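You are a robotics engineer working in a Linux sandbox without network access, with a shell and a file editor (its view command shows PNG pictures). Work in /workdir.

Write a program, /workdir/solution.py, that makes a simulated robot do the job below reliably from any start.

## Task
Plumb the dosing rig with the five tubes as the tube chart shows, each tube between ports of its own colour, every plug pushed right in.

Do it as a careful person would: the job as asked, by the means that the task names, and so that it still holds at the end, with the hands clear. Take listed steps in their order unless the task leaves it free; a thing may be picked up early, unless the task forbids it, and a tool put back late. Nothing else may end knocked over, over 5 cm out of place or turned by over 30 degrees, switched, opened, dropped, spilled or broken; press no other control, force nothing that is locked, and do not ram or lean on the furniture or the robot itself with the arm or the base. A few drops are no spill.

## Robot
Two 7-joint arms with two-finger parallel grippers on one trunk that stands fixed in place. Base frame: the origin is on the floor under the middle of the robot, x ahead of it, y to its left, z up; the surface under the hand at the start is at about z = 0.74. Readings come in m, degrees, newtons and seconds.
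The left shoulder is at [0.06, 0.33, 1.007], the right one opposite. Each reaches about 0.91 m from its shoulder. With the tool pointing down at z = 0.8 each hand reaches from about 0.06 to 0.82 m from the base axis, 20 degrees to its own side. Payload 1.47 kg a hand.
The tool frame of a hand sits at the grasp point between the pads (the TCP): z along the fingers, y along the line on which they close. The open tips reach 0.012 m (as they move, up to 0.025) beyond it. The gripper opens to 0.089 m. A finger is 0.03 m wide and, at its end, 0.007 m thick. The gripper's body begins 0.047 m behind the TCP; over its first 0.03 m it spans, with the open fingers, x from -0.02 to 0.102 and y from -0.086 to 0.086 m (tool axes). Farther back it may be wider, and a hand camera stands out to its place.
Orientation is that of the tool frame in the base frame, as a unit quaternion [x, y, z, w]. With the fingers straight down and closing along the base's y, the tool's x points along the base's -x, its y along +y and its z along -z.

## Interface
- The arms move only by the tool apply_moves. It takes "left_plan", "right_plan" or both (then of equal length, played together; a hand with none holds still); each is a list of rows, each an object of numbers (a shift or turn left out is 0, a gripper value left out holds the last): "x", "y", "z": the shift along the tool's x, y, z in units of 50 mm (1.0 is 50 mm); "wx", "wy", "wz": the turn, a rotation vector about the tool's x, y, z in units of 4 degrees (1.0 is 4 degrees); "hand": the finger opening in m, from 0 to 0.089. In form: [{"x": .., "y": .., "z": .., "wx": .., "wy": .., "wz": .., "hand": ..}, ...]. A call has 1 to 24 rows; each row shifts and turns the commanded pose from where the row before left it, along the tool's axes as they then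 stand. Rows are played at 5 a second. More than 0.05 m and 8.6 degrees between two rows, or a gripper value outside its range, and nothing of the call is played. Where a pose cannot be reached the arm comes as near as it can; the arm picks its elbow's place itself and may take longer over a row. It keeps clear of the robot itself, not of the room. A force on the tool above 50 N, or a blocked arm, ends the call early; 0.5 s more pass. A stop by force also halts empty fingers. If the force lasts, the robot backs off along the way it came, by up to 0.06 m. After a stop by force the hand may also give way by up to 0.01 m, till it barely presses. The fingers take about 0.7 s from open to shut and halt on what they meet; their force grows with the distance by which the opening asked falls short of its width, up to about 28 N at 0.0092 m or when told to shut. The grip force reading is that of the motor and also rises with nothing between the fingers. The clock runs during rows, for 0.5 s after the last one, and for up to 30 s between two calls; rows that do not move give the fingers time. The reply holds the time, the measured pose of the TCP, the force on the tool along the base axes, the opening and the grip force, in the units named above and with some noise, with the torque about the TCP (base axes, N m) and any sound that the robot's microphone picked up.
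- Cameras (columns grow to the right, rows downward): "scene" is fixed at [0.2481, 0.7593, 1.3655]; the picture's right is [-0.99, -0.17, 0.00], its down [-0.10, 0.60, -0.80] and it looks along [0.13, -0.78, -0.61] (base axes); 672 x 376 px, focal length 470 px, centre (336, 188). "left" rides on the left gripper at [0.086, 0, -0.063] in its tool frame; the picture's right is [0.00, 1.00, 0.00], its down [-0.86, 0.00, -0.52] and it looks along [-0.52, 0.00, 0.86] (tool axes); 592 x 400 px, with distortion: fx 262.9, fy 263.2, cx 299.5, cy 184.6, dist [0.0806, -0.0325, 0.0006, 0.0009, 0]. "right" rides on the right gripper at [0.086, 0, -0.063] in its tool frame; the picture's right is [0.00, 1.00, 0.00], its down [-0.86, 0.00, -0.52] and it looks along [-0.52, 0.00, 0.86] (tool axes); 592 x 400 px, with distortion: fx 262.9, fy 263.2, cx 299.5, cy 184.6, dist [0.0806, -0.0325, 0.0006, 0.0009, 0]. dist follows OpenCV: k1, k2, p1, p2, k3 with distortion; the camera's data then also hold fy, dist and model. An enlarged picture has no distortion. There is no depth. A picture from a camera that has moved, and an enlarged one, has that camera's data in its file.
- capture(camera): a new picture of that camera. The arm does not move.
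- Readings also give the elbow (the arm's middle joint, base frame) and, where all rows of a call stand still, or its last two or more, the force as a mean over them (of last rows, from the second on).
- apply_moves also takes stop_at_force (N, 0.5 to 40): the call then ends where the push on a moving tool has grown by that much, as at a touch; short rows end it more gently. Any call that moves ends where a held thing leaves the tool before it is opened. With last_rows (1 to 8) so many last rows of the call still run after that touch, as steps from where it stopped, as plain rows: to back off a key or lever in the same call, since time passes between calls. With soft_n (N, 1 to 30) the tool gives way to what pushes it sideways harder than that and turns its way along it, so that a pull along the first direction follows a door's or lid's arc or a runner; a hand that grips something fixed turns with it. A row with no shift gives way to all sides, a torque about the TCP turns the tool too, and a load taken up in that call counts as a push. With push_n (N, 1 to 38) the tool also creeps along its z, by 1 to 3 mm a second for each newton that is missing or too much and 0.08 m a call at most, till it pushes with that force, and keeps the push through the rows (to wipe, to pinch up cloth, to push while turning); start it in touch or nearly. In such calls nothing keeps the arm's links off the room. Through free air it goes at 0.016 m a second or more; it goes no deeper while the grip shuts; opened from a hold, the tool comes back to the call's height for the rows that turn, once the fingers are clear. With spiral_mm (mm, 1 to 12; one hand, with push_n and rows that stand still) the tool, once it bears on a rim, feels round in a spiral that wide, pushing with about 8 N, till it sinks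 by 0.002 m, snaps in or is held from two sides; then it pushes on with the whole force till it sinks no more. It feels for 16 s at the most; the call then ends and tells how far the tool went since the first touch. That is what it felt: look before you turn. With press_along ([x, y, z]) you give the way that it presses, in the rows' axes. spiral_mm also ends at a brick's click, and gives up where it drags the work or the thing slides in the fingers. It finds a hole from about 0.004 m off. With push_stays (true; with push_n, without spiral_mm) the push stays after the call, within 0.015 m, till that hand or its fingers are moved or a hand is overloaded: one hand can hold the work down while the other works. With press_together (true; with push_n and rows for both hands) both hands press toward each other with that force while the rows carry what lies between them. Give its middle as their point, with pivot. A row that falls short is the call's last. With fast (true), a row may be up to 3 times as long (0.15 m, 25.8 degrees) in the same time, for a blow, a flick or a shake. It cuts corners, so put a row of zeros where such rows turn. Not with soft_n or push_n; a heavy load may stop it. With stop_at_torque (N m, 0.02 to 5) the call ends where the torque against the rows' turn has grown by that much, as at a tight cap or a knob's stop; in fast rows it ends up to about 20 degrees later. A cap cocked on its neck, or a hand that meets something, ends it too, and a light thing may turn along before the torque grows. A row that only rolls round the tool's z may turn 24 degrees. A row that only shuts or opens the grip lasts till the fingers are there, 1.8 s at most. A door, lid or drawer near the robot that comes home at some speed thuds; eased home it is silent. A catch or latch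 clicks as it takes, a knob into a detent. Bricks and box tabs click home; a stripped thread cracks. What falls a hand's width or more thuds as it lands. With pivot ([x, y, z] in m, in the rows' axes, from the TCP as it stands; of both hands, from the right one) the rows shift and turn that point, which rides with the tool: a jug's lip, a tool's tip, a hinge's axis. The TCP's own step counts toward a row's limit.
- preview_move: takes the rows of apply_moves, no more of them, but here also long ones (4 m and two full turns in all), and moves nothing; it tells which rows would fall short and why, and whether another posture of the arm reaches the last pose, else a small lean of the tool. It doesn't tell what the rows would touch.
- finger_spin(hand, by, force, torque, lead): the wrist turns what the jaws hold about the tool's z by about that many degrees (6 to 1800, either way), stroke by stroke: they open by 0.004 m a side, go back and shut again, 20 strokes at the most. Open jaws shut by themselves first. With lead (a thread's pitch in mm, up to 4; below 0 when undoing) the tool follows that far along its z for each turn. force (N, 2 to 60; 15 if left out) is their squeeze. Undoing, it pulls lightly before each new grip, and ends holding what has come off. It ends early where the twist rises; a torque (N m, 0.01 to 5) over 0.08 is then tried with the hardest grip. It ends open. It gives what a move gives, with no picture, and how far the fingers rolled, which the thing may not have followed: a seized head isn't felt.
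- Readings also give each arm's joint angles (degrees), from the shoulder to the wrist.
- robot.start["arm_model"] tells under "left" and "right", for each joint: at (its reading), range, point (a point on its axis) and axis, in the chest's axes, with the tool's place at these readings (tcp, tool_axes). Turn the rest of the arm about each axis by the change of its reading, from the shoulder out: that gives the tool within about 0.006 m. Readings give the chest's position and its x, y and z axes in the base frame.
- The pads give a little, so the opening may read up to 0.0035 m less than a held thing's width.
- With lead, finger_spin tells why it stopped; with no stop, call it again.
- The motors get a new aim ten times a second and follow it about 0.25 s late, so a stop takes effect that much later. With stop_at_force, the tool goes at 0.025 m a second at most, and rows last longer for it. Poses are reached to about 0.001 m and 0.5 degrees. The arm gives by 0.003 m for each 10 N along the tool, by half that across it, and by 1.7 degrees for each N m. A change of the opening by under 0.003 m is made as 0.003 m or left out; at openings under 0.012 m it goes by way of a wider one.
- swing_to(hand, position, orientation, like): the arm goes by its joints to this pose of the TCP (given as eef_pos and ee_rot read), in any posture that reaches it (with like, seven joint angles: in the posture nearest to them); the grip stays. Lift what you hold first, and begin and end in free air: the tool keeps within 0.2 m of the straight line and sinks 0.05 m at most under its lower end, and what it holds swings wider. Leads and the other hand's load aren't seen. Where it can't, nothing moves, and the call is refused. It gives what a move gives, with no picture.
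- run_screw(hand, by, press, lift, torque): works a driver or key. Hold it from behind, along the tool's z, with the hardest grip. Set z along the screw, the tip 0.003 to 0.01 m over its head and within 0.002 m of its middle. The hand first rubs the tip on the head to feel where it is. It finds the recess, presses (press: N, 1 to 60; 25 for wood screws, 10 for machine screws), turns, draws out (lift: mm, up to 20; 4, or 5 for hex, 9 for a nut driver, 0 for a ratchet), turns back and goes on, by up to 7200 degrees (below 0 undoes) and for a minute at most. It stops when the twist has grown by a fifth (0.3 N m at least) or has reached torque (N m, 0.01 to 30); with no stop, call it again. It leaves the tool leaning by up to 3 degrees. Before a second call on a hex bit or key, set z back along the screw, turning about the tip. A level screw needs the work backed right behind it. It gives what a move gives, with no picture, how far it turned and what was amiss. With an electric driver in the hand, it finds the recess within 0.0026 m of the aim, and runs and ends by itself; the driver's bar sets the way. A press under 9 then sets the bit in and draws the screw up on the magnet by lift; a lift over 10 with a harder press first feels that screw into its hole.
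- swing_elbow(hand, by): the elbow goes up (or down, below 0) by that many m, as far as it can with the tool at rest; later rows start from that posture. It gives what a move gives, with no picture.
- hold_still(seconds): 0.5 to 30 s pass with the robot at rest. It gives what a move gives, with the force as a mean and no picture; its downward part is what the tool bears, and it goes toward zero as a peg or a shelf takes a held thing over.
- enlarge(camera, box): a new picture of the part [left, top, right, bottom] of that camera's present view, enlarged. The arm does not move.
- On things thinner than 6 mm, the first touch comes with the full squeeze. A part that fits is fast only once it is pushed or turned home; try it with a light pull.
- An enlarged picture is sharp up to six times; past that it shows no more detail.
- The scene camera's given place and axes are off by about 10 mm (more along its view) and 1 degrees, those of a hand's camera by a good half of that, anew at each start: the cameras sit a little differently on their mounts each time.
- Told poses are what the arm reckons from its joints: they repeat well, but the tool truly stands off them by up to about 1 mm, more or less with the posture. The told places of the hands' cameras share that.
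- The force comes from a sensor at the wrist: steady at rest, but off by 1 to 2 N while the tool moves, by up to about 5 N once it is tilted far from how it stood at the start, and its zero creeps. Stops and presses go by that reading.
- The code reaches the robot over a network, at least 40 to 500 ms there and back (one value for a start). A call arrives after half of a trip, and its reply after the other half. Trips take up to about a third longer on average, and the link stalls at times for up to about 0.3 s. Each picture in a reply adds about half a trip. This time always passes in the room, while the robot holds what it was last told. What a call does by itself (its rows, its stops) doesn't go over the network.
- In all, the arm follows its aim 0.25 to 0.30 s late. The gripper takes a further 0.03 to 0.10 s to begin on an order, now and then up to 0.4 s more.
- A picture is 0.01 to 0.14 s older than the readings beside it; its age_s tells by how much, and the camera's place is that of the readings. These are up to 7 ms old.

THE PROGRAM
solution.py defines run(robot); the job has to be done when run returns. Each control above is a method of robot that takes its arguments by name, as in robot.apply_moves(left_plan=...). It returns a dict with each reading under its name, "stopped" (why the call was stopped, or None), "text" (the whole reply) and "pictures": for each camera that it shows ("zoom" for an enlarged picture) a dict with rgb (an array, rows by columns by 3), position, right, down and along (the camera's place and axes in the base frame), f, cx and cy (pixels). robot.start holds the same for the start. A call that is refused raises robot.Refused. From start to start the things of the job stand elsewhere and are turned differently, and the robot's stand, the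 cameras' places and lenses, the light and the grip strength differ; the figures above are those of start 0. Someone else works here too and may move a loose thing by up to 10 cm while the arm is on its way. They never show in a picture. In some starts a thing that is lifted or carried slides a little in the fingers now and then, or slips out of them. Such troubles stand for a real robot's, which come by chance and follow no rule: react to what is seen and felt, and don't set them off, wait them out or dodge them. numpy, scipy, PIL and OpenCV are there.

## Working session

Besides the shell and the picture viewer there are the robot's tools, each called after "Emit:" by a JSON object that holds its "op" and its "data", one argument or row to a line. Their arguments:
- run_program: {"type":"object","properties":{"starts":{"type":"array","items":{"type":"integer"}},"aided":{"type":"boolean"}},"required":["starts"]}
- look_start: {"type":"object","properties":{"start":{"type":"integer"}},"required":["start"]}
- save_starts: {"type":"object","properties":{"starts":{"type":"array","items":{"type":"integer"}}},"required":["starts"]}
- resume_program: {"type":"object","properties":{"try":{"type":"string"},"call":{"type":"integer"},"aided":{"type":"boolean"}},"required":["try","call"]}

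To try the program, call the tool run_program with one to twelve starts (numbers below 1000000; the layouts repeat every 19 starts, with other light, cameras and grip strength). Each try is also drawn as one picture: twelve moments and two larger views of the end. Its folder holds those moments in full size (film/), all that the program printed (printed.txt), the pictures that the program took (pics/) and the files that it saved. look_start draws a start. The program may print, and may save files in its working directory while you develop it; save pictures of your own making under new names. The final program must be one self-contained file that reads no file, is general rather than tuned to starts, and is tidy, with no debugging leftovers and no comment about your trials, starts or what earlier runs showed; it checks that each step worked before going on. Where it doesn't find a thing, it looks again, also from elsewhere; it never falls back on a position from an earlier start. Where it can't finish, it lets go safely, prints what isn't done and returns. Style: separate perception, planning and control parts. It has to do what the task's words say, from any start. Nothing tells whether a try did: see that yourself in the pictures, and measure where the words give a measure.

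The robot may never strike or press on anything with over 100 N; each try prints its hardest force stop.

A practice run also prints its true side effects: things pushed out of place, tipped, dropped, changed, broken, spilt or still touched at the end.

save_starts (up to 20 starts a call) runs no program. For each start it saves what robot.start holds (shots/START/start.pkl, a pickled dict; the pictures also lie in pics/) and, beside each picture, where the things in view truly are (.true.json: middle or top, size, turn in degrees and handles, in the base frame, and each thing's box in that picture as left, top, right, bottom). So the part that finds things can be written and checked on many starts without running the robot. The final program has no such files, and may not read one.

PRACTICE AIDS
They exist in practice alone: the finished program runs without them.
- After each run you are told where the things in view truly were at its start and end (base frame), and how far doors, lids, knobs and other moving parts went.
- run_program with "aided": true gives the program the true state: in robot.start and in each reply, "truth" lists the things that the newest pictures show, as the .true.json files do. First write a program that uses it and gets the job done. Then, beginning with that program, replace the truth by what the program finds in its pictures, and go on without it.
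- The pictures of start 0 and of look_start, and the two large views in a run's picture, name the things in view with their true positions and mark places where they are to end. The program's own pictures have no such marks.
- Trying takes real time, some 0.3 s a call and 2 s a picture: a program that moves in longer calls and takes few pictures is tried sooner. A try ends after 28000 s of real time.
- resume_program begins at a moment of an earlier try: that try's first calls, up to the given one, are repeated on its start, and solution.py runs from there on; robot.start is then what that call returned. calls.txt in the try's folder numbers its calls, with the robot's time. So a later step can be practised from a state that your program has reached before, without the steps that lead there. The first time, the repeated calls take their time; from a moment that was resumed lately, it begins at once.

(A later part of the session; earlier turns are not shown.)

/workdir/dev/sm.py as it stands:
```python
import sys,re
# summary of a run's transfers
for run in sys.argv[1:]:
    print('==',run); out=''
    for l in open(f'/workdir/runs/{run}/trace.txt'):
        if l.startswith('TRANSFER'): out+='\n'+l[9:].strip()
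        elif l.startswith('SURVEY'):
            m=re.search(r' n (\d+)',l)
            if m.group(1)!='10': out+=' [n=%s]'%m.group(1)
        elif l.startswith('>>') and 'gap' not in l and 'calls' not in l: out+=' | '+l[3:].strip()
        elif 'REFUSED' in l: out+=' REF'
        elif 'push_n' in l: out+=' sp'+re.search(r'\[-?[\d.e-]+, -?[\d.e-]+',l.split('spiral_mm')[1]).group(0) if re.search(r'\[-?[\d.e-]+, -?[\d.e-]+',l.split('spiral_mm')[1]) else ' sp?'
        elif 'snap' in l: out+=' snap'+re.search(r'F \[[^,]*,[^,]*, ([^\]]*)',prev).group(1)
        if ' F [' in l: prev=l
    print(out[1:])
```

```bash
cd /workdir; python3 dev/sm.py 030_start109 030_start71 030_start14 030_start90 030_start128 | cut -c1-140; cat dev/t50.py
```

```text
== 030_start109
l b [-0.19  0.15  0.01] dip -1 -> None cost 0.5 grip 0.3 sl 84 d4.9 o34 az 0
r b [-0.08  0.31  0.  ] dip 0 -> None cost 1.6 grip 0.9 sl 84 d2.1 o34 az 0
l b [-0.22  0.04  0.01] dip 0 -> None cost 0.3 grip 0.2 sl 84 d5.6 o34 az 0 [n=8]
r b [-0.1   0.31  0.01] dip -1 -> 1 cost 2.1 grip 0.3 sl 84 d4.6 o34 az 24 sp[-0.0005, 0.0001 snap14.6 [n=8]
l b [-0.11 -0.04  0.02] dip 40 -> 3 cost 0.6 grip 0.0 sl 84 d8.6 o34 az 0 sp[-0.0004, -0.0002 snap18.3 [n=8]
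l g [-0.26 -0.2   0.01] dip -3 -> 6 cost 2.0 grip 0.4 sl 80 d4.0 o34 az -24 sp[-0.0005, 0.0001 snap15.1 [n=8]
r g [-0.14  0.03  0.02] dip 31 -> 4 cost 1.8 grip 1.1 sl 84 d4.6 o25 az 0 sp[0.0008, -0.0007 snap11.8 [n=8]
r g [-0.13 -0.05  0.01] dip -5 -> 2 cost 2.7 grip 0.3 sl 84 d4.4 o34 az -12 REF REF sp[-0.0001, 0.0005 snap24.0 [n=8]
r g [-0.13  0.25  0.02] dip 30 -> 0 cost 0.5 grip 0.0 sl 84 d8.6 o34 az 0 sp[-0.0004, 0.0001 snap23.5 [n=8]
r y [-0.09  0.24  0.01] dip -1 -> 9 cost 7.3 grip 0.8 sl 84 d4.5 o34 az -50 sp[-0.0003, -0.0006 snap23.0 [n=8]
l y [-0.08 -0.12  0.02] dip 34 -> 8 cost 0.4 grip 0.0 sl 80 d9.6 o34 az 0 sp[-0.0009, 0.0005 snap20.3 [n=8] [n=8] [n=8] [n=8] | not done: pu
== 030_start71
l b [-0.19  0.15  0.01] dip -2 -> None cost 0.4 grip 0.3 sl 84 d5.3 o34 az 0
r b [-0.09  0.31  0.01] dip -1 -> None cost 0.7 grip 0.3 sl 84 d4.5 o34 az 0 [n=7]
l g [-0.25  0.    0.01] dip -3 -> None cost 0.5 grip 0.4 sl 84 d3.9 o34 az 0 [n=7]
l g [-0.27 -0.09  0.01] dip -1 -> 6 cost 2.5 grip 0.7 sl 80 d3.0 o34 az -24 sp[0.0001, -0.0004 snap16.8 [n=7]
r g [-0.13  0.06  0.02] dip 30 -> 4 cost 0.8 grip 0.0 sl 84 d8.6 o34 az 0 sp[-0.0001, 0.0001 snap14.3 [n=7]
l g [-0.16 -0.05  0.01] dip -1 -> 2 cost 2.0 grip 0.3 sl 84 d4.6 o34 az -36 sp[-0.0008, 0.0002 snap25.0 [n=7]
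r g [-0.13  0.26  0.02] dip 30 -> 0 cost 0.3 grip 0.0 sl 84 d8.6 o34 az 0 sp[-0.0005, 0.0004 snap14.0 [n=7]
r y [-0.09  0.24  0.01] dip -2 -> 9 cost 7.2 grip 0.8 sl 84 d4.5 o34 az -50 sp[-0.0003, -0.0003 snap14.3 [n=7]
l y [-0.05 -0.11  0.02] dip 32 -> 8 cost 2.0 grip 1.7 sl 80 d5.4 o25 az 0 sp[-0.0013, 0.0003 snap23.1 [n=7]
r b [-0.2  -0.15  0.01] dip 0 -> 5 cost 5.8 grip 0.4 sl 84 d3.9 o34 az 0 REF REF REF sp[-0.0001, 0.0003 snap21.1 REF [n=8]
l b [-0.11 -0.26  0.02] dip 35 -> 7 cost 0.9 grip 0.0 sl 80 d9.6 o34 az 0 sp[-0.0008, 0.0002 snap26.7 [n=8] [n=8] [n=8] [n=8] | not done: wa
== 030_start14
REF
l b [-0.19  0.15  0.01] dip -1 -> None cost 0.5 grip 0.3 sl 84 d5.0 o34 az 0
r b [-0.09  0.31  0.01] dip 0 -> None cost 0.8 grip 0.3 sl 84 d5.0 o34 az 0
r g [-0.13  0.26  0.01] dip 0 -> 4 cost 1.8 grip 0.3 sl 84 d4.6 o34 az 36 sp[-0.0002, 0.0003 snap24.8
l g [-0.09 -0.21  0.02] dip 32 -> 6 cost 0.5 grip 0.0 sl 80 d9.6 o34 az -12 sp[-0.0006, 0.0006 snap19.0
r b [-0.21  0.05  0.01] dip -4 -> 1 cost 2.5 grip 0.9 sl 84 d4.2 o25 az 12 sp[-0.0002, 0.0005 snap23.9
r b [-0.08 -0.04  0.02] dip 43 -> 3 cost 5.8 grip 5.5 sl 70 d4.3 o34 az 0 sp[-0.0005, 0.0003 snap18.4
r b [-0.05 -0.4   0.01] dip 1 -> 7 cost 6.8 grip 0.4 sl 80 d4.5 o34 az -36 sp[0.0004, 0.002 snap11.8
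l b [-0.07  0.02  0.02] dip 37 -> 5 cost 0.8 grip 0.0 sl 84 d8.6 o34 az 0 sp[-0.0008, -0.0002 snap17.7
r g [-0.22 -0.27  0.01] dip -2 -> 2 cost 3.3 grip 0.3 sl 84 d4.5 o34 az -12 REF REF sp[0.0, 0.0001 snap22.9
r g [-0.13  0.25  0.02] dip 33 -> 0 cost 0.5 grip 0.1 sl 84 d8.6 o34 az 0 sp[-0.0009, -0.0003 snap29.6
r y [-0.09  0.24  0.01] dip -2 -> 9 cost 7.4 grip 0.8 sl 84 d4.3 o34 az -50 sp[0.0002, 0.0 snap12.1
l y [-0.09 -0.12  0.02] dip 47 -> 8 cost 0.6 grip 0.0 sl 80 d9.6 o34 az -12 sp[-0.0003, -0.0002 snap16.8 | all ten plugs are home
== 030_start90
l b [-0.19  0.15  0.01] dip -2 -> None cost 0.4 grip 0.3 sl 84 d4.9 o34 az 0
r b [-0.09  0.31  0.01] dip -2 -> None cost 0.8 grip 0.3 sl 84 d4.6 o34 az 0
l b [-0.22  0.03  0.01] dip -3 -> None cost 0.4 grip 0.3 sl 84 d4.6 o34 az 0 [n=9]
l b [-0.11  0.31  0.01] dip -2 -> 5 cost 2.3 grip 0.2 sl 84 d6.2 o34 az 12 sp[-0.0006, 0.0005 [n=9]
l b [-0.11 -0.23  0.02] dip 35 -> 7 cost 0.3 grip 0.0 sl 80 d9.6 o34 az 0 sp[-0.0001, -0.0004 snap16.1 [n=9]
r g [-0.14  0.26  0.01] dip -5 -> 4 cost 1.8 grip 0.4 sl 84 d4.2 o34 az 36 sp[-0.0005, 0.0005 snap21.0 [n=9]
l g [-0.09 -0.2   0.02] dip 34 -> 6 cost 1.1 grip 0.0 sl 80 d9.6 o34 az -12 sp[-0.0004, 0.0 snap18.7 [n=9]
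r g [-0.27  0.02  0.01] dip -2 -> 0 cost 3.9 grip 0.3 sl 84 d5.3 o34 az 12 sp[-0.0007, 0.0 snap22.6 [n=9]
l g [-0.07  0.03  0.02] dip 36 -> 2 cost 0.8 grip 0.1 sl 84 d8.6 o34 az 0 sp[0.0001, -0.0005 snap16.6 [n=9]
r b [-0.14 -0.31  0.01] dip -3 -> 1 cost 3.0 grip 0.4 sl 84 d4.0 o34 az 12 sp[-0.0002, -0.0015 snap12.8 [n=9]
l b [-0.09 -0.06  0.02] dip 33 -> 3 cost 0.6 grip 0.0 sl 84 d8.6 o34 az 0 | setback: the fingers did not get down beside the blue plug [n=9]
r b [-0.09 -0.06  0.02] dip 33 -> 3 cost 0.8 grip 0.1 sl 84 d8.0 o34 az 0 sp[-0.0008, -0.0008 snap29.9
r y [-0.09  0.24  0.01] dip -4 -> 9 cost 7.2 grip 1.0 sl 84 d4.4 o34 az -50 sp[0.0006, -0.0001 snap13.9
l y [-0.1  -0.13  0.02] dip 42 -> 8 cost 0.5 grip 0.0 sl 80 d9.6 o34 az -12 sp[-0.0006, 0.0004 snap23.3 | all ten plugs are home
== 030_start128
REF
l b [-0.19  0.15  0.01] dip -2 -> None cost 0.4 grip 0.2 sl 84 d5.5 o34 az 0
r b [-0.09  0.31  0.01] dip 0 -> None cost 1.0 grip 0.3 sl 84 d5.2 o34 az 0
l b [-0.24  0.02  0.01] dip -2 -> None cost 8.3 grip 8.3 sl 84 d5.0 o34 az 0 | setback: the fingers did not get down beside the blue plug
r g [-0.13  0.26  0.01] dip -6 -> 4 cost 1.8 grip 0.3 sl 84 d4.6 o34 az 36 sp[-0.0002, 0.0003 snap23.2
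l g [-0.11 -0.2   0.02] dip 31 -> 6 cost 0.4 grip 0.0 sl 80 d9.6 o34 az -12 sp[-0.0011, 0.0003 snap25.8
r b [-0.06 -0.36  0.01] dip 2 -> 1 cost 2.3 grip 0.7 sl 84 d3.1 o34 az 12 sp[-0.0005, 0.0003 snap20.0
r b [-0.09 -0.05  0.02] dip 30 -> 3 cost 3.2 grip 2.3 sl 89 d4.9 o34 az 0 sp[-0.0003, 0.0 snap24.0
r y [-0.09  0.24  0.01] dip -6 -> 9 cost 7.6 grip 1.1 sl 84 d4.2 o34 az -50 sp[-0.0006, -0.0005 snap21.0
l y [-0.07 -0.12  0.02] dip 30 -> 8 cost 0.4 grip 0.2 sl 80 d8.7 o34 az 0 sp[-0.0006, 0.0002 snap15.9
l b [-0.25 -0.37  0.01] dip 1 -> 7 cost 4.3 grip 0.6 sl 80 d3.8 o34 az -12 sp[0.0002, 0.0009 snap15.4
r b [-0.12  0.04  0.02] dip 27 -> 5 cost 0.9 grip 0.0 sl 84 d8.6 o34 az 0 sp[0.0002, 0.0005 snap12.3
r g [-0.27 -0.29  0.01] dip -13 -> 2 cost 3.3 grip 0.5 sl 84 d3.5 o34 az -12 sp[0.0007, 0.0005 snap13.0
r g [-0.16  0.21  0.02] dip 31 -> 0 cost 0.3 grip 0.0 sl 84 d8.6 o34 az 0 sp[-0.0003, 0.0003 snap14.4 | all ten plugs are home
from st import *
import sys
# top views of the first survey of several runs (orthographic), with covers
def ortho(room,V,S=1500):
    xs=np.arange(0.05,-0.36,-1/S); ys=np.arange(0.36,-0.42,-1/S)
    G=np.stack(np.broadcast_arrays(xs[:,None],ys[None],0.003),-1); P=room.rig.place(G)
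    best=np.full(G.shape[:2],-1e9); img=np.zeros(G.shape[:2]+(3,),np.uint8)
    for v in V[:4]:
        u=v.project(P).astype(np.float32); im=cv2.remap(np.uint8(np.clip(v.rgb*v.gains,0,255))[:,:,::-1],u[...,0],u[...,1],cv2.INTER_CUBIC)
        ok=cv2.remap(v.unhidden(),u[...,0],u[...,1],cv2.INTER_LINEAR)>0.99
        s=np.where(ok,-np.linalg.norm(P-v.position,axis=-1),-1e8)
        m=s>best; img[m]=im[m]; best=np.maximum(best,s)
    def px2(p):
        l=room.rig.local(p); return (int((0.36-l[1])*S),int((0.05-l[0])*S))
    for p in room.plugs:
        if p.tube is not None:
            for k,t in enumerate(p.tube):
                if p.covered[k]: cv2.circle(img,px2(t),2,(0,0,255),-1)
    return img
if __name__=='__main__':
    ims=[]
    for a in sys.argv[1:]:
        run,k=(a.split(':')+['0'])[:2]; room,V=state(run,int(k)); im=ortho(room,V,750 if len(sys.argv)>2 else 1800); cv2.putText(im,a,(5,15),0,0.5,(0,0,0),1); ims.append(im)
    if len(ims)>1:
        while len(ims)%3: ims.append(0*ims[0])
        ims=[np.vstack([np.hstack(ims[i:i+3]) for i in range(0,len(ims),3)])]
    cv2.imwrite('v1.png',ims[0])
```

```bash
cd /workdir/dev && python3 t50.py 030_start109:1 030_start109:2 030_start109:3 030_start71:1 030_start71:2 030_start71:3 030_start14:1 030_start14:2 030_start14:5 030_start90:1 030_start90:2 030_start90:3 030_start128:1 030_start128:2 030_start128:6
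```

```text
(no output)
```

View /workdir/dev/v1.png

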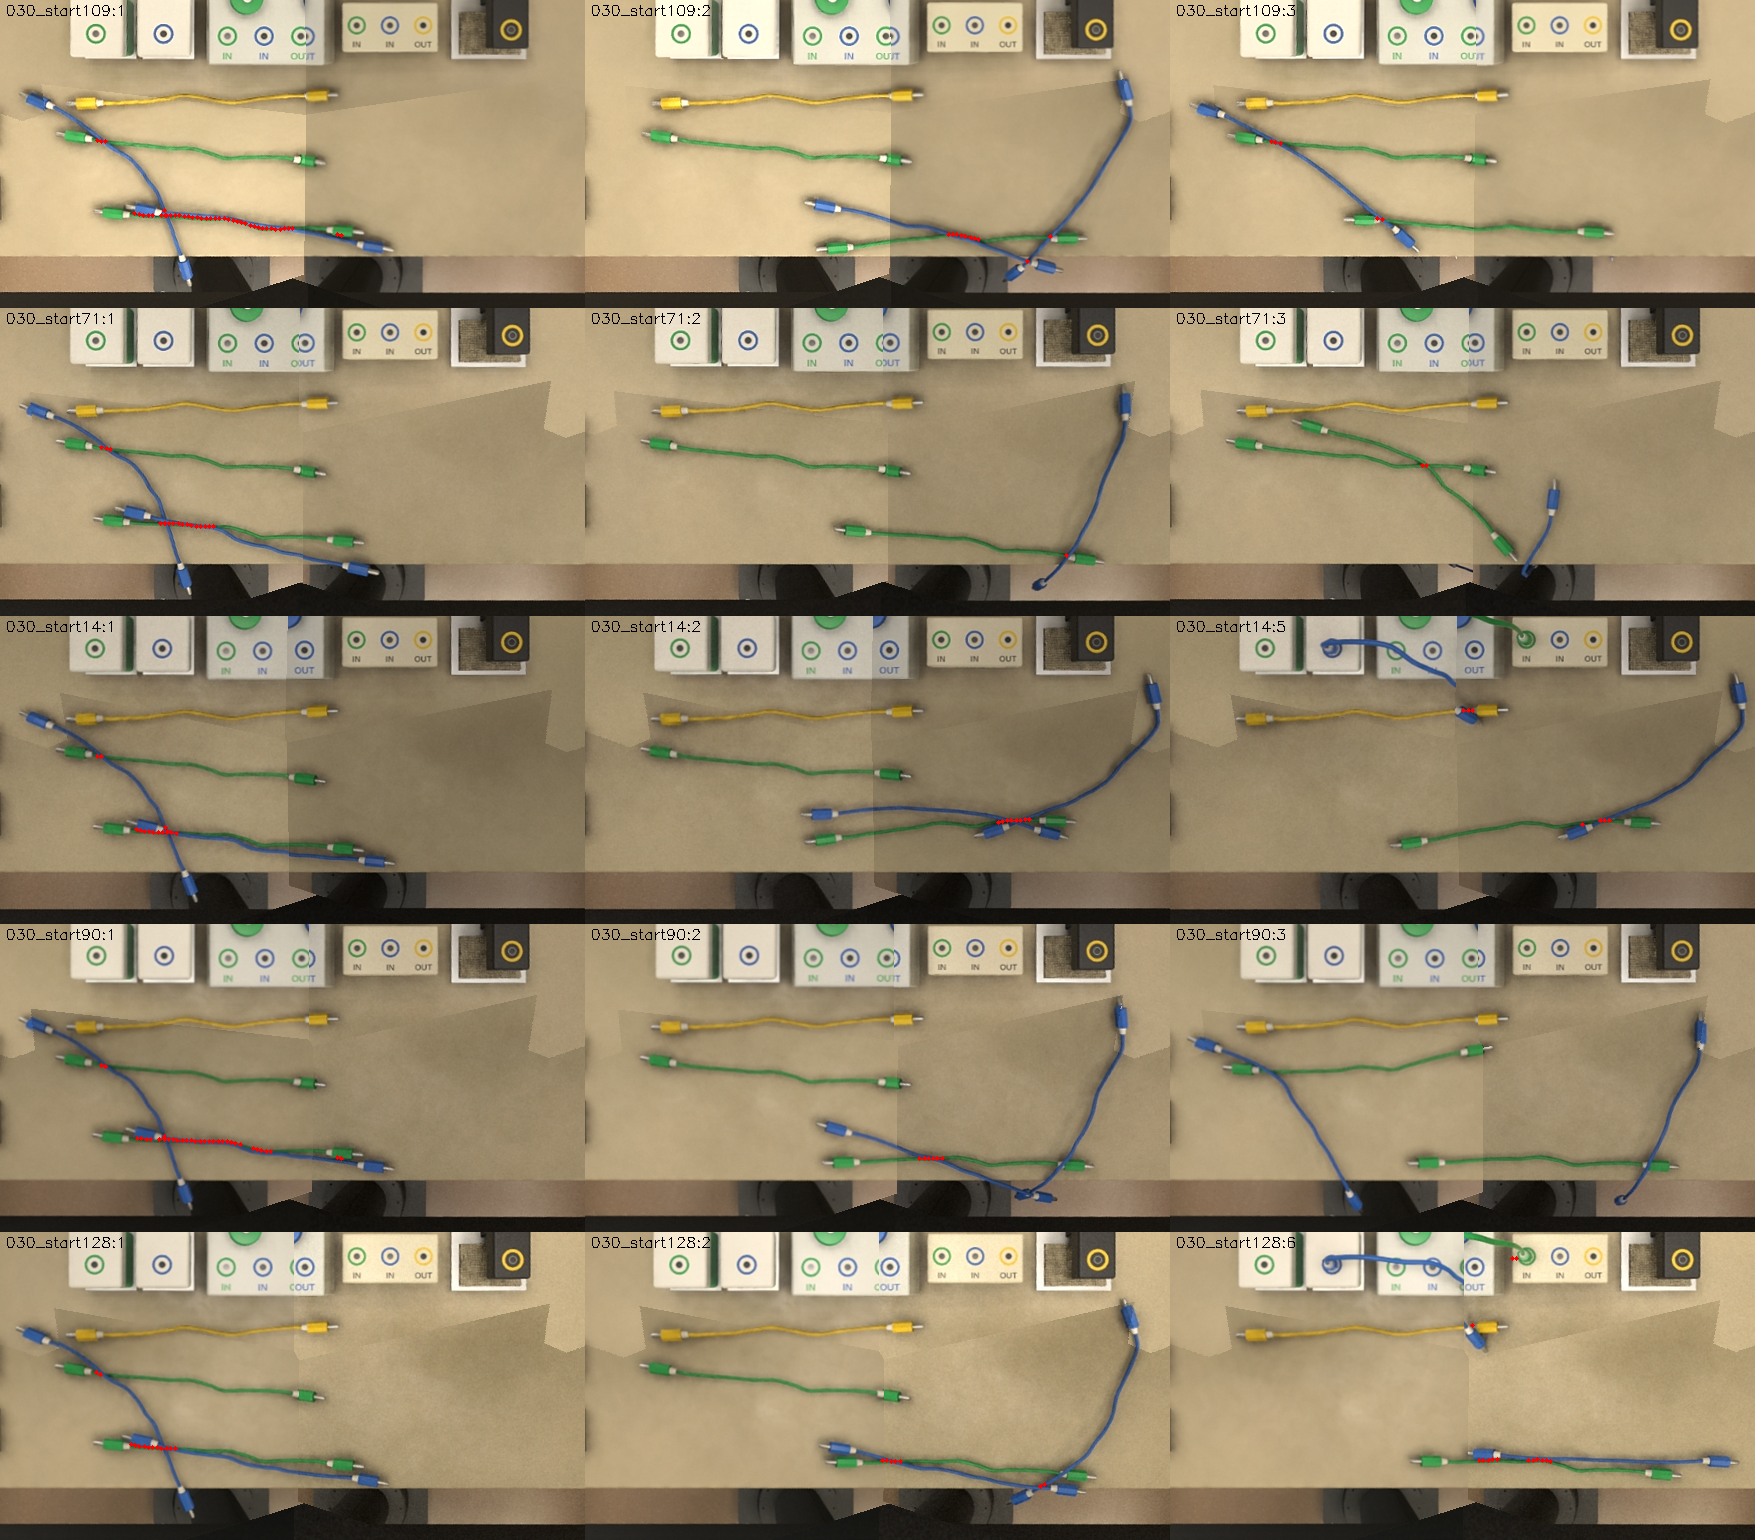

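```bash
cd /workdir && ls && wc -l src/*.py && cat src/p2b*.py
```

```text
__pycache__
build.sh
dev
old
pics
runs
shots
solution.py
src
start0
    58 src/dbg.py
   145 src/p0.py
   198 src/p1.py
    74 src/p1b.py
   339 src/p1c.py
   264 src/p2.py
   549 src/p2b.py
   184 src/p3.py
   271 src/p3b.py
   194 src/p4.py
  2276 total


# ---------------------------------------------------------------------------- grips

NOSE_GAP = 0.003                # how far the body's front face stands out past the fingers
HOVER = 0.028                   # a carry ends with the spigot's tip this far above the port
APPROACH = 0.055                # length of the straight approach to a grip
LIFT = 0.025
BACK_OFF = 0.03                 # how far the fingers draw back from a seated plug for a look at it
RELEASE = 0.026                 # opening with which the fingers leave a seated plug
ROLLS = np.radians([0, -9, 9, -18, 18, -32, 32, -50, 50, -75, 75])      # of the hand round a plug, from above
OTHER_SLANTS = np.radians([70, 89])
OPENINGS = ((0.034, 0.0), (0.025, 0.5), (0.021, 1.5))                   # for the approach, each with a cost


def frame(axis, side):
    """Axes with the first along `axis` and the second toward `side`."""
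    side = unit(side - np.dot(side, axis) * axis)
    return np.array([axis, side, np.cross(axis, side)]).T


def intended_hold(colour, slant, depth):
    """A plug in the tool frame, `slant` off the fingers, whose tips reach `depth` past its axis."""
    axis = np.array([-np.sin(slant), 0.0, np.cos(slant)])
    side = np.array([-np.cos(slant), 0.0, -np.sin(slant)])
    along = np.array([-FINGER_HALF, 0.0, FINGER_TIP]) @ axis - (BODY_HALF - NOSE_GAP)
    aside = np.array([FINGER_HALF, 0.0, FINGER_TIP]) @ side + depth
    return Plug(colour, along * axis + aside * side, axis)


def tool_pose(hold, centre, plug_frame):
    """The tool pose at which a held plug has some place and frame (axis, side of the hand)."""
    axes = plug_frame @ frame(hold.axis, -UP).T
    return centre - axes @ hold.centre, axes


def slant_for(port):
    """Over a low port the hand must lean more, for the wrist to clear the bench."""
    return np.radians(80 if PORT_PLACE[port, 2] < 0.05 else 84)


@dataclass
class Grip:
    """A way to take a plug."""
    hold: Plug
    plug_frame: np.ndarray
    position: np.ndarray
    axes: np.ndarray
    slant: float
    opening: float
    shortfall: float = 0.0          # how much sooner than wished the bench or the rig stops the fingers
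    cost: float = 0.0

    @property
    def depth(self):
        """How far the middle of the fingertips reaches past the plug's axis."""
        return float((self.hold.centre - FINGER_TIP * UP) @ frame(self.hold.axis, -UP)[:, 1])


def make_grip(rig, plug, side, slant, opening):
    """The grip from one side of a plug, as deep as the bench and the rig allow."""
    plug_frame, depth = frame(plug.axis, side), 0.007 + 0.03 * np.cos(slant)
    position, axes = tool_pose(intended_hold(plug.colour, slant, depth), plug.centre, plug_frame)
    tips = position + np.vstack([finger_outline(opening), finger_outline(2 * BODY_RADIUS)]) @ axes.T
    shortfall = max(0.0, TABLE_Z + 0.001 - tips[:, 2].min()) / max(plug_frame[2, 1], 0.05)
    shorter = shortfall + np.arange(0.0, 0.008, 0.001)
    shortfall = shorter[np.argmax(rig.distance(tips + shorter[:, None, None] * plug_frame[:, 1]).min(1) > 0.002)]
    hold = intended_hold(plug.colour, slant, depth - shortfall)
    return Grip(hold, plug_frame, *tool_pose(hold, plug.centre, plug_frame), slant, opening, shortfall)


def plan_grips(room, plug, slant, least_depth=0.003):
    """The ways to grip a plug without meeting anything else, best first."""
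    upper = frame(plug.axis, UP if np.hypot(*plug.axis[:2]) > 0.2 else room.rig.direction((-1.0, 0.0, 0.0)))[:, 1]
    bodies = room.bodies(but=[plug])
    tubes = room.tubes
    if plug.tube is not None:
        tubes = tubes[cdist(tubes, plug.tube[:10]).min(1) > 1e-6]
    tubes = tubes[np.linalg.norm(tubes - plug.centre, axis=1) < 0.2]
    grips = []
    for roll, lean in itertools.product(ROLLS, (slant, *OTHER_SLANTS)):
        options = []
        for opening, tightness in OPENINGS:
            grip = make_grip(room.rig, plug, turn(plug.axis * roll) @ upper, lean, opening)
            if grip.depth < (0.001 if roll == 0 and lean == slant else least_depth):
                continue
            skin = grip.position + hand_outline(opening) @ grip.axes.T
            room_for_body = room.solid_distance(grip.position + body_outline(opening) @ grip.axes.T).min()
            room_for_hand = min(room.rig.distance(skin).min(), room_for_body)
            if room_for_hand < 0.002:
                continue
            shut = grip.position + finger_outline(2 * BODY_RADIUS) @ grip.axes.T
            swept = np.vstack([skin, shut] + [skin - back * grip.axes[:, 2] for back in (0.02, 0.04)])
            grip.cost = (0.3 * abs(roll) + 80 * grip.shortfall + 200 * max(0.0, 0.004 - grip.depth) + tightness
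                         + 1.0 * (lean != slant) + 300 * max(0.0, 0.008 - room_for_hand)
                         + min(8.0, 800 * max(0.0, 0.004 + BODY_RADIUS - segment_distance(swept, bodies).min())))
            if len(tubes):
                weights = np.where(np.linalg.norm(tubes - plug.centre, axis=1) < 0.04, 900, 250)
                grip.cost += (weights * np.clip(0.005 + TUBE_RADIUS - cdist(swept, tubes).min(0), 0, None)).max()
            options.append(grip)
        grips += sorted(options, key=lambda grip: grip.cost)[:1]
    return sorted(grips, key=lambda grip: grip.cost)


# ---------------------------------------------------------------------------- carries

HANG = 0.32                     # height of a level plug at which the tube's other plug hangs free
SPAN = 0.19                     # distance from a port at which the other plug comes to rest

# Shapes of a carry: from how far in front and above it comes to the port, the stretch of the way on
# which the plug is tipped upright, and a cost.
CARRY_STYLES = ((0.08, 0.03, (0.5, 1.0), 0.0), (0.06, 0.03, (0.25, 0.95), 0.15), (0.02, 0.05, (0.2, 1.0), 0.4),
                (0.0, 0.06, (0.5, 1.0), 0.6))
# How far a hanging tube is turned from the line of the ports toward its touchdown place, and a
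# cost: the less it is turned, the easier for the arm, but the closer its other end comes to the rig.
SKEWS = ((1.0, 0.0), (0.6, 1.0), (0.2, 3.0))
LEVEL_SEEDS = np.radians([(j1, 25, j3, 125, side * j5, j6, side * j7)
                          for j1, j3 in ((60, 0), (-10, 0), (30, 50), (30, -50)) for side in (1, -1)
                          for j5, j6, j7 in ((-110, 65, 150), (-110, 65, -150), (40, -50, 30), (40, -50, -30))])


def curve(guides, count):
    """Points along the cubic Bezier curve of four guide points."""
    s = np.linspace(0, 1, count)[:, None]
    return np.c_[(1 - s) ** 3, 3 * s * (1 - s) ** 2, 3 * s ** 2 * (1 - s), s ** 3] @ np.array(guides)


def toward_mate(port):
    return np.sign(PORT_PLACE[MATE[port], 1] - PORT_PLACE[port, 1])


def plan_landing(room, plug, port):
    """Where a tube's free end should touch down and come to rest when `plug` goes to a port."""
    rig = room.rig
    others = [other for other in room.plugs if other not in (plug, plug.partner)]
    tubes = np.vstack([MAST] + [other.tube for other in others if other.tube is not None])
    options = []
    for x in (-0.095, -0.11, -0.125, -0.14):
        sideways = np.sqrt(SPAN ** 2 - (x - PORT_PLACE[port, 0]) ** 2)
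        rest, down = (rig.place((x + ahead, np.clip(PORT_PLACE[port, 1] + toward_mate(port) * y, -0.39, 0.30), 0.0))
                      for ahead, y in ((0.0, sideways), (-0.015, sideways + 0.05)))
        track = np.linspace(rest, down, 5)
        cost = (60 * max(0.0, 0.035 - segment_distance(track, room.bodies(but=[plug, plug.partner])).min())
                + 50 * max(0.0, 0.02 - np.linalg.norm(tubes - rest, axis=1).min()) + 8 * abs(x + 0.11))
        options.append((cost, down, rest))
    return min(options, key=lambda option: option[0])


def heading(direction):
    """The angle of a direction from straight ahead, from 0 to a full turn."""
    return np.arctan2(direction[1], direction[0]) % (2 * np.pi)


def peel_paths(rig, plug, plug_frame, port, down):
    """(places, frames, cost) of ways to lift a plug so that its tube peels off the bench without
    dragging, and to bring it to where its other end hangs over a touchdown place."""
    start = plug.centre + LIFT * UP
    back = ((plug.partner.centre if plug.partner else plug.at(-0.3)) - plug.centre) * [1, 1, 0]
    top = rig.local(plug.centre + 0.7 * back)
    top = rig.place((np.clip(top[0], -0.17, -0.11), top[1], HANG))
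    rise = curve([start, start + 0.15 * UP, top - 0.4 * back - 0.03 * UP, top], 5)[:-1]
    share = np.clip(np.linspace(-0.3, 1, 10), 0, 1)[:, None]
    levelling = turn_of(frame(unit(plug.axis * [1, 1, 0]), UP) @ plug_frame.T)
    paths = []
    for skew, cost in SKEWS:
        axis = unit(rig.direction((PORT_PLACE[port] - rig.local(down)) * [skew, 1, 0]))
        places = np.vstack([rise, np.linspace(top, down + 0.02 * axis + HANG * UP, 6)])
        yaw = heading(axis) - heading(plug.axis)
        for way in [yaw] + [yaw - 2 * np.pi * np.sign(yaw)] * int(abs(yaw) > np.pi):
            paths.append((places, turn(share * way * UP) @ turn(share * levelling) @ plug_frame, cost + 0.3 * abs(way)))
    return paths


def carry_path(rig, start, plug_frame, port, style, count=11):
    """Places and frames of a plug from some place to upright over a port, leaving its roll aside."""
    bulge, height, tips, _ = style
    end = rig.port(port) + (SPIGOT_END + HOVER) * UP
    leave = rig.local(start)
    if leave[2] > HANG - 0.05:
        leave += (0.0, 0.5 * (PORT_PLACE[port, 1] - leave[1]), -0.06)
    else:
        leave = (min(leave[0], -0.10), leave[1], leave[2] + 0.06)
    places = curve([start, rig.place(leave), end + rig.direction((-bulge, 0.0, height)), end], count)
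    tip = np.interp(np.linspace(0, 1, count), tips, (0, 1))[:, None]
    axis = plug_frame[:, 0]
    return places, turn(tip * unit(np.cross(axis, -UP)) * angle_between(axis, -UP)) @ plug_frame


@dataclass
class Transfer:
    """How one plug gets from the bench into its port."""
    hand: str
    plug: Plug
    port: int                       # None if the plug is only moved to a freer place
    grip: Grip
    front: np.ndarray               # level direction from the port toward the hand
    above: np.ndarray               # posture from which the grip is approached
    carry: np.ndarray               # postures from the lift to above the port
    arch: np.ndarray                # where the tube is expected to run afterwards
    cost: float


@dataclass
class Regrip:
    """How a plug that stands in a port is taken hold of."""
    hand: str
    port: int
    grip: Grip
    above: np.ndarray               # posture from which the grip is approached
    cost: float
    carry: np.ndarray = None        # if it is to be pulled out: postures from the port to the bench


def seat_postures(room, hand, hold, port):
    """(front, posture, cost) of the distinct ways in which an arm can seat a plug in a port."""
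    arm, rig = room.arms[hand], room.rig
    azimuths = np.radians([0, -12, 12, -24, 24, -36, 36, -50, 50])
    fronts = np.array([rig.direction((-np.cos(a), np.sin(a), 0.0)) for a in azimuths])
    positions, axes = tool_pose(hold, rig.port(port) + BODY_HALF * UP, np.array([frame(-UP, f) for f in fronts]))
    which = np.repeat(np.arange(len(fronts)), len(LEVEL_SEEDS))
    q, miss = arm.solve(positions[which], axes[which], np.tile(LEVEL_SEEDS, (len(fronts), 1)), 36, 0.3)
    skin = positions[:, None] + hand_outline(RELEASE) @ axes.transpose(0, 2, 1)
    beside = segment_distance(skin, room.standing(but=port)).min((1, 2)) - BODY_RADIUS
    gap = room.arm_clearance(hand, q, PARKED)
    backed_off = arm.solve((positions - BACK_OFF * axes[:, :, 2])[which], axes[which], q, 4)[0]
    cost = (0.5 * arm.strain(q)[0] + 50 * np.clip(0.025 - gap, 0, None)
            + 80 * np.clip(0.005 - room.arm_clearance(hand, backed_off, PARKED), 0, None)
            + (np.abs(azimuths) + 200 * np.clip(0.009 - beside, 0, None))[which])
    fits = (room.solid_distance(skin[:, 80:]).min(1) > 0.002) & (beside > 0.003)
    good = (miss < REACHED) & (gap > 0.004) & fits[which]
    found = []
    for k in np.flatnonzero(good)[np.argsort(cost[good])]:
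        if all(which[k] != which[j] or np.abs(q[k] - q[j]).max() > 0.6 for j in found):
            found.append(k)
    return [(fronts[which[k]], q[k], cost[k]) for k in found[:24]]


def follow_backward(room, hand, hold, places, frames, q, rolling):
    """Postures along paths (path, step) of a held plug that end near `q`, and the paths' costs.

    The hand's roll round the plug agrees with the frames up to the first of the steps `rolling`,
    changes evenly over these steps, and is the arm's own choice after them. It is kept still once
    the plug is nearly upright, for there the tube would swing round with it.
    """
    arm, in_hand = room.arms[hand], frame(hold.axis, -UP)
    postures, cost = np.zeros(places.shape[:2] + (7,)), np.zeros(len(q))
    alive = np.arange(len(q))
    for step in reversed(range(places.shape[1])):
        if not len(alive):
            break
        wished, now = frames[alive, step], arm.frames(q)[1] @ in_hand
        axis = wished[:, :, 0]
        offset = wished.transpose(0, 2, 1) @ turn(np.cross(now[:, :, 0], axis)) @ now
        kept = 1.0 if step >= rolling[-1] else max(step - rolling[0], 0) / max(step + 1 - rolling[0], 1)
        roll = kept * np.arctan2(offset[:, 2, 1], offset[:, 1, 1])
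        position, axes = tool_pose(hold, places[alive, step], turn(roll[:, None] * axis) @ wished)
        found, miss = arm.solve(position, axes, q, 7, 0.15, axis * (axis[:, 2:] > -0.9) * (step >= rolling[-1]))
        gap = room.arm_clearance(hand, found, PARKED)
        rearing = np.clip(arm.frames(found)[1][:, 2, 2] - 0.1, 0, None)
        leeway = REACHED + 0.008 * min(max(step - 2, 0), places.shape[1] - 1 - step, 4)
        good = (miss < leeway) & (gap > 0.004) & (np.abs(found - q).max(1) < 0.8)
        postures[alive, step] = found
        cost[alive] += ((0.4 if step == 1 else 0.05) * (arm.strain(found)[0] + 100 * np.clip(0.025 - gap, 0, None))
                        + 15 * miss + 0.5 * rearing + 0.15 * np.sum((found - q) ** 2, 1))
        cost[alive[~good]] = np.inf
        alive, q = alive[good], found[good]
    return postures, cost


def plan_transfer(room, hand, plug, port, grip):
    """The best way for a hand to bring a gripped plug to a port, or None.

    Postures at the port are followed backward to the grip, so the arm needs no flip on the way.
    """
    rig = room.rig
    seats = seat_postures(room, hand, grip.hold, port)
    if not seats:
        return None
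    tail = rig.port(port) + (BODY_HALF - COLLAR_END) * UP
    first_end = plug.partner is None or plug.partner.port is None
    if first_end:
        _, down, rest = plan_landing(room, plug, port)
        leads, rolling = peel_paths(rig, plug, grip.plug_frame, port, down), range(4, 12)
        arch = curve([tail, tail + 0.1 * UP, 0.7 * rest + 0.3 * tail + 0.06 * UP, rest], 40)
    else:
        leads, rolling = [((plug.centre + LIFT * UP)[None], grip.plug_frame[None], 0.0)], range(2, 11)
        arch = curve([tail, tail + 0.14 * UP, plug.partner.at(-0.16), plug.partner.at(COLLAR_END)], 40)
    paths = []
    for (lead_places, lead_frames, lead_cost), style in itertools.product(leads, CARRY_STYLES):
        places, frames = carry_path(rig, lead_places[-1], lead_frames[-1], port, style)
        paths.append(([plug.centre - APPROACH * grip.axes[:, 2], plug.centre, *lead_places[:-1], *places],
                      [grip.plug_frame, grip.plug_frame, *lead_frames[:-1], *frames], lead_cost + style[3]))
    places, frames, path_cost = (np.repeat(part, len(seats), axis=0) for part in zip(*paths))
    fronts, q, seat_cost = (np.array(part * len(paths)) for part in zip(*seats))
    postures, cost = follow_backward(room, hand, grip.hold, places, frames, q, rolling)
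    cost += path_cost + seat_cost + grip.cost

    bodies = room.bodies(but=[plug, plug.partner] if first_end else [plug])
    raised = np.vstack([MAST] + [other.tube[other.tube[:, 2] > TABLE_Z + 0.03] for other in room.plugs
                                 if other.tube is not None and other not in (plug, plug.partner)])
    best = None
    for k in np.argsort(cost)[:16]:
        if best is not None and cost[k] > best.cost or not np.isfinite(cost[k]):
            break
        tcp, tool = room.arms[hand].frames(postures[k, 2:])[:2]
        skin = tcp[:, None] + hand_outline(0.015)[::2] @ tool.transpose(0, 2, 1)
        if room.solid_distance(skin).min() > 0.006:
            total = (cost[k] + min(4.0, 300 * max(0.0, 0.008 + BODY_RADIUS - segment_distance(skin, bodies).min()))
                     + 80 * max(0.0, 0.015 - cdist(skin[-8:].reshape(-1, 3), raised).min())
                     + 80 * max(0.0, 0.025 - cdist(skin[-1] - 0.04 * UP, arch[14:]).min()))
            if best is None or total < best.cost:
                best = Transfer(hand, plug, port, grip, fronts[k], postures[k, 0], postures[k, 2:], arch, float(total))
    return best


def plan_seat(room, hand, hold, place, front, q):
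    """The tool pose that has a held plug home in the port at `place`, or None.

    The plug may lean a little if the arm, now at `q`, could not bring it quite upright.
    """
    aside = np.cross(UP, front)
    for lean in np.radians([0, 2.5, -2.5, 5, -5]):
        plug_frame = turn(lean * aside) @ frame(-UP, front)
        tip = place - (SPIGOT_END - BODY_HALF) * UP
        position, axes = tool_pose(hold, tip - SPIGOT_END * plug_frame[:, 0], plug_frame)
        posture, miss = room.arms[hand].solve(position[None], axes[None], q[None], 15)
        body = position + body_outline(2 * BODY_RADIUS) @ axes.T
        if (miss[0] < REACHED and room.arm_clearance(hand, posture, PARKED)[0] > -0.002
                and room.solid_distance(body).min() > 0):
            return position, axes
    return None


def plan_regrip(room, hand, port, hold, front, q):
    """How a hand takes hold of the plug in a port, in a posture near `q`. None if it cannot."""
    plug, plug_frame = seated_plug(room.rig, port, room.gaps[port]), frame(-UP, front)
    grip = Grip(hold, plug_frame, *tool_pose(hold, plug.centre, plug_frame), slant_for(port), RELEASE)
    start = grip.position - APPROACH * grip.axes[:, 2] + LIFT * UP
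    above, miss = room.arms[hand].solve(start[None], grip.axes[None], q[None], 15, 0.15)
    if miss[0] > REACHED or room.arm_clearance(hand, above, PARKED)[0] < 0.004:
        return None
    return Regrip(hand, port, grip, above[0], 0.5 * room.arms[hand].strain(above)[0][0])


def plan_press(room, port):
    """The best way to take hold of a plug that stands out of its port, or None."""
    hold, options = intended_hold(PORT_COLOUR[port], slant_for(port), 0.009), []
    for hand in HANDS:
        for front, q, cost in seat_postures(room, hand, hold, port):
            regrip = plan_regrip(room, hand, port, hold, front, q)
            if regrip is not None:
                regrip.cost += cost
                options.append(regrip)
    return min(options, key=lambda regrip: regrip.cost, default=None)


def plan_removal(room, seated):
    """The best way to pull a plug out of its port and lay its tube down in the open, or None.

    That is the transfer which would fetch it from there, run backward.
    """
    rest = room.without(seated)
    anchor = seated.partner if seated.partner is not None and seated.partner.port is not None else None
    options = []
    for x, y, way in itertools.product((-0.13, -0.17, -0.21), (-0.1, 0.05), (-1, 1)):
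        lane = room.rig.place(np.linspace((x, y + 0.155 * way, BODY_RADIUS), (x, y - 0.155 * way, BODY_RADIUS), 12))
        laid = Plug(seated.colour, lane[0], room.rig.direction((0.0, way, 0.0)), partner=anchor)
        if anchor is not None and np.linalg.norm((laid.centre - anchor.centre)[:2]) > SPAN + 0.02:
            continue
        crowding = 10 * np.clip(0.03 - cdist(lane, np.vstack([MAST, rest.tubes])).min(1), 0, None).sum()
        for grip, hand in itertools.product(plan_grips(rest, laid, slant_for(seated.port))[:1], HANDS):
            transfer = plan_transfer(rest, hand, laid, seated.port, grip)
            regrip = transfer and plan_regrip(room, hand, seated.port, grip.hold, transfer.front, transfer.carry[-1])
            if regrip is not None:
                regrip.cost, regrip.carry = transfer.cost + crowding, transfer.carry[::-1]
                options.append(regrip)
    return min(options, key=lambda regrip: regrip.cost, default=None)


def thin_out(room, hand, postures):
    """As few of a path's postures as keep the tool close to it when going by the joints."""
    arm = room.arms[hand]
    tcp, tool = arm.frames(postures)[:2]
    kept = [0]
    while kept[-1] < len(postures) - 1:
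        first = kept[-1]
        for last in range(min(first + 5, len(postures) - 1), first, -1):
            q = np.linspace(postures[first], postures[last], 25)
            between = arm.frames(q)
            off = (np.linalg.norm(between[0][:, None] - tcp[first:last], axis=-1)
                   + 0.06 * np.linalg.norm(between[1][:, None] - tool[first:last], axis=(-2, -1)))
            if ((off.min(0) < np.where(tcp[first:last, 2] > TABLE_Z + 0.22, 0.035, 0.018)).all()
                    and room.arm_clearance(hand, q, PARKED).min() > -0.005):
                break
        kept.append(last)
    return postures[kept[1:]]


# ---------------------------------------------------------------------------- what to do next

def tangle_cost(room, plug):
    """The risk in lifting a tube that others lie on.

    Those near the gripped end are lifted the most. They slide off toward the other end, and
    fall if that is at the bench's edge.
    """
    if plug.covered is None:
        return 4.0
    places = np.flatnonzero(plug.covered)
    if not len(places):
        return 0.0
    brink = max(0.0, BENCH_EDGE + 0.06 - room.rig.local(plug.partner.centre)[0])
    return 2.0 + 2.5 * (1 - places[0] / len(plug.covered)) + 100 * brink


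def open_moves(room):
    """(cost, plug, port) of the moves that would bring the job on. Half-done tubes come first."""
    filled = {plug.port for plug in room.plugs}
    moves = []
    for plug in room.plugs:
        if plug.port is not None:
            continue
        if plug.partner and plug.partner.port is not None:
            if MATE[plug.partner.port] not in filled:
                moves.append((-20.0, plug, MATE[plug.partner.port]))
            continue
        waiting = any(other.colour == plug.colour and other.port is not None and other.partner is None
                      and MATE[other.port] not in filled for other in room.plugs)
        for port in range(len(PORTS)):
            if PORT_COLOUR[port] == plug.colour and not {port, MATE[port]} & filled and (plug.partner or not waiting):
                crowding, down, _ = plan_landing(room, plug, port)
                turning = angle_between(plug.axis * [1, 1, 0], (room.rig.port(port) - down) * [1, 1, 0])
                moves.append((tangle_cost(room, plug) + 0.8 * turning + crowding, plug, port))
    return moves


def mishaps_with(mishaps, plug):
    """Those of the transfers that went wrong which were meant for a plug where it lies now."""
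    return [old for old in mishaps
            if old.plug.colour == plug.colour and np.linalg.norm(old.plug.centre - plug.centre) < 0.015]


def wariness(mishaps, hand, plug, port, grip):
    """A cost for being like transfers that went wrong before."""
    return sum(1.0 + 1.5 * (angle_between(old.grip.axes[:, 2], grip.axes[:, 2]) < 0.2)
               + 0.7 * (old.port == port) + 1.0 * (old.hand == hand) for old in mishaps_with(mishaps, plug))


def choose_transfer(room, mishaps):
    """The most promising next transfer to a port, or None."""
    grips, leads = {}, []
    for cost, plug, port in open_moves(room):
        if len(mishaps_with(mishaps, plug)) >= 4:
            continue
        key = plug, slant_for(port)
        if key not in grips:
            grips[key] = plan_grips(room, *key)
        leads += [(cost + wariness(mishaps, hand, plug, port, grip), hand, plug, port, grip)
                  for grip, hand in itertools.product(grips[key][:14], HANDS)]
    best_cost, best = np.inf, None
    for tried, (cost, hand, plug, port, grip) in enumerate(sorted(leads, key=lambda lead: lead[0] + lead[4].cost)):
        if best is not None and (cost + grip.cost + 0.8 > best_cost or tried >= 32):
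            break
        transfer = plan_transfer(room, hand, plug, port, grip)
        if transfer is not None and cost + transfer.cost < best_cost:
            best_cost, best = cost + transfer.cost, transfer
    return best


def freer_place(room, plug):
    """A level shift that brings a plug toward the open middle of the bench."""
    shifts = np.array([room.rig.direction((x, y, 0.0)) for x in (-0.08, -0.05, 0.0, 0.05, 0.08)
                       for y in (-0.05, 0.0, 0.05) if x or y])
    places = plug.centre + shifts
    x, y, _ = room.rig.local(places).T
    cost = (10 * np.abs(x + 0.13) + 10 * np.clip(np.abs(y + 0.04) - 0.28, 0, None) + np.linalg.norm(shifts, axis=1)
            + 40 * np.clip(0.04 - segment_distance(places, room.bodies(but=[plug])).min(1), 0, None))
    if plug.partner is not None and plug.partner.port is not None:
        spans = np.linalg.norm((places - plug.partner.centre)[:, :2], axis=1)
        cost += 40 * np.clip(np.abs(spans - SPAN) - 0.02, 0, None)
    return shifts[np.argmin(cost)]


def inward_place(room, plug):
    """A level shift of a plug that draws the other end of its tube well onto the bench."""
    level = np.array([1.0, 1.0, 0.0])
    start, end = room.rig.local([plug.centre, plug.partner.centre]) * level
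    places = np.array([(x, y, 0.0) for x in (-0.09, -0.11, -0.13, -0.15) for y in np.arange(-0.39, 0.32, 0.02)])
    pulled = np.clip(np.linalg.norm(places - end, axis=1) - np.linalg.norm(start - end), 0, None)
    drawn = end + pulled[:, None] * unit(places - end)
    beside = segment_distance(room.rig.place(places), room.bodies(but=[plug])).min(1)
    cost = (40 * np.clip(BENCH_EDGE + 0.06 - drawn[:, 0], 0, None) + 40 * np.clip(0.035 - beside, 0, None)
            + 3 * np.linalg.norm(places - start, axis=1) + 5 * np.clip(places[:, 0] + 0.11, 0, None))
    return room.rig.direction(places[np.argmin(cost)] - start)


def plan_shifts(room, mishaps, plug, shift, least_depth):
    """Transfers that move a plug along the bench by some shift."""
    options = []
    for grip, hand in itertools.product(plan_grips(room, plug, np.radians(84), least_depth)[:8], HANDS):
        arm, postures, fits = room.arms[hand], [SEEDS], True
        for offset in (-APPROACH * grip.axes[:, 2], 0.0, *np.linspace(LIFT * UP, LIFT * UP + shift, 4)):
            steps = 36 if postures[-1] is SEEDS else 8
            q, miss = arm.solve(grip.position + offset, grip.axes, postures[-1], steps, 0.2)
            fits = fits & (miss < REACHED) & (room.arm_clearance(hand, q, PARKED) > 0.004)
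            postures.append(q)
        cost = np.where(fits, arm.strain(postures[2])[0], np.inf) + wariness(mishaps, hand, plug, None, grip)
        k = np.argmin(cost)
        if fits[k]:
            way = np.array(postures)[:, k]
            options.append(Transfer(hand, plug, None, grip, None, way[1], way[3:], None, cost[k] + grip.cost))
    return options


def choose_rescue(room, mishaps):
    """A transfer that draws in a loose tube which hangs over the bench's edge, or None.

    Such a tube would fall as soon as another one that touches it is lifted.
    """
    options = []
    for plug in room.plugs:
        if plug.port is None and plug.partner is not None and len(mishaps_with(mishaps, plug)) < 3:
            own, other = room.rig.local([plug.centre, plug.partner.centre])[:, 0]
            if other < BENCH_EDGE < own:
                options += plan_shifts(room, mishaps, plug, inward_place(room, plug), 0.003)
    return min(options, key=lambda transfer: transfer.cost, default=None)


def choose_shift(room, mishaps):
    """A transfer that moves an awkwardly lying plug to a freer place, or None. A slight grip will do."""
    options = []
    for plug in dict.fromkeys(plug for _, plug, _ in open_moves(room) if len(mishaps_with(mishaps, plug)) < 6):
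        options += plan_shifts(room, mishaps, plug, freer_place(room, plug), -0.001)
    return min(options, key=lambda transfer: transfer.cost, default=None)


def misled(plug):
    """Whether the tube from a seated plug ends in another port than the chart shows."""
    return plug.partner is not None and plug.partner.port not in (None, MATE[plug.port])


def choose_removal(room):
    """A way to take a tube off that cannot be finished as it is, or None."""
    for plug in room.plugs:
        if plug.port is not None and (MATE[plug.port] not in room.gaps or misled(plug)):
            removal = plan_removal(room, plug)
            if removal is not None:
                return removal
    return None
```

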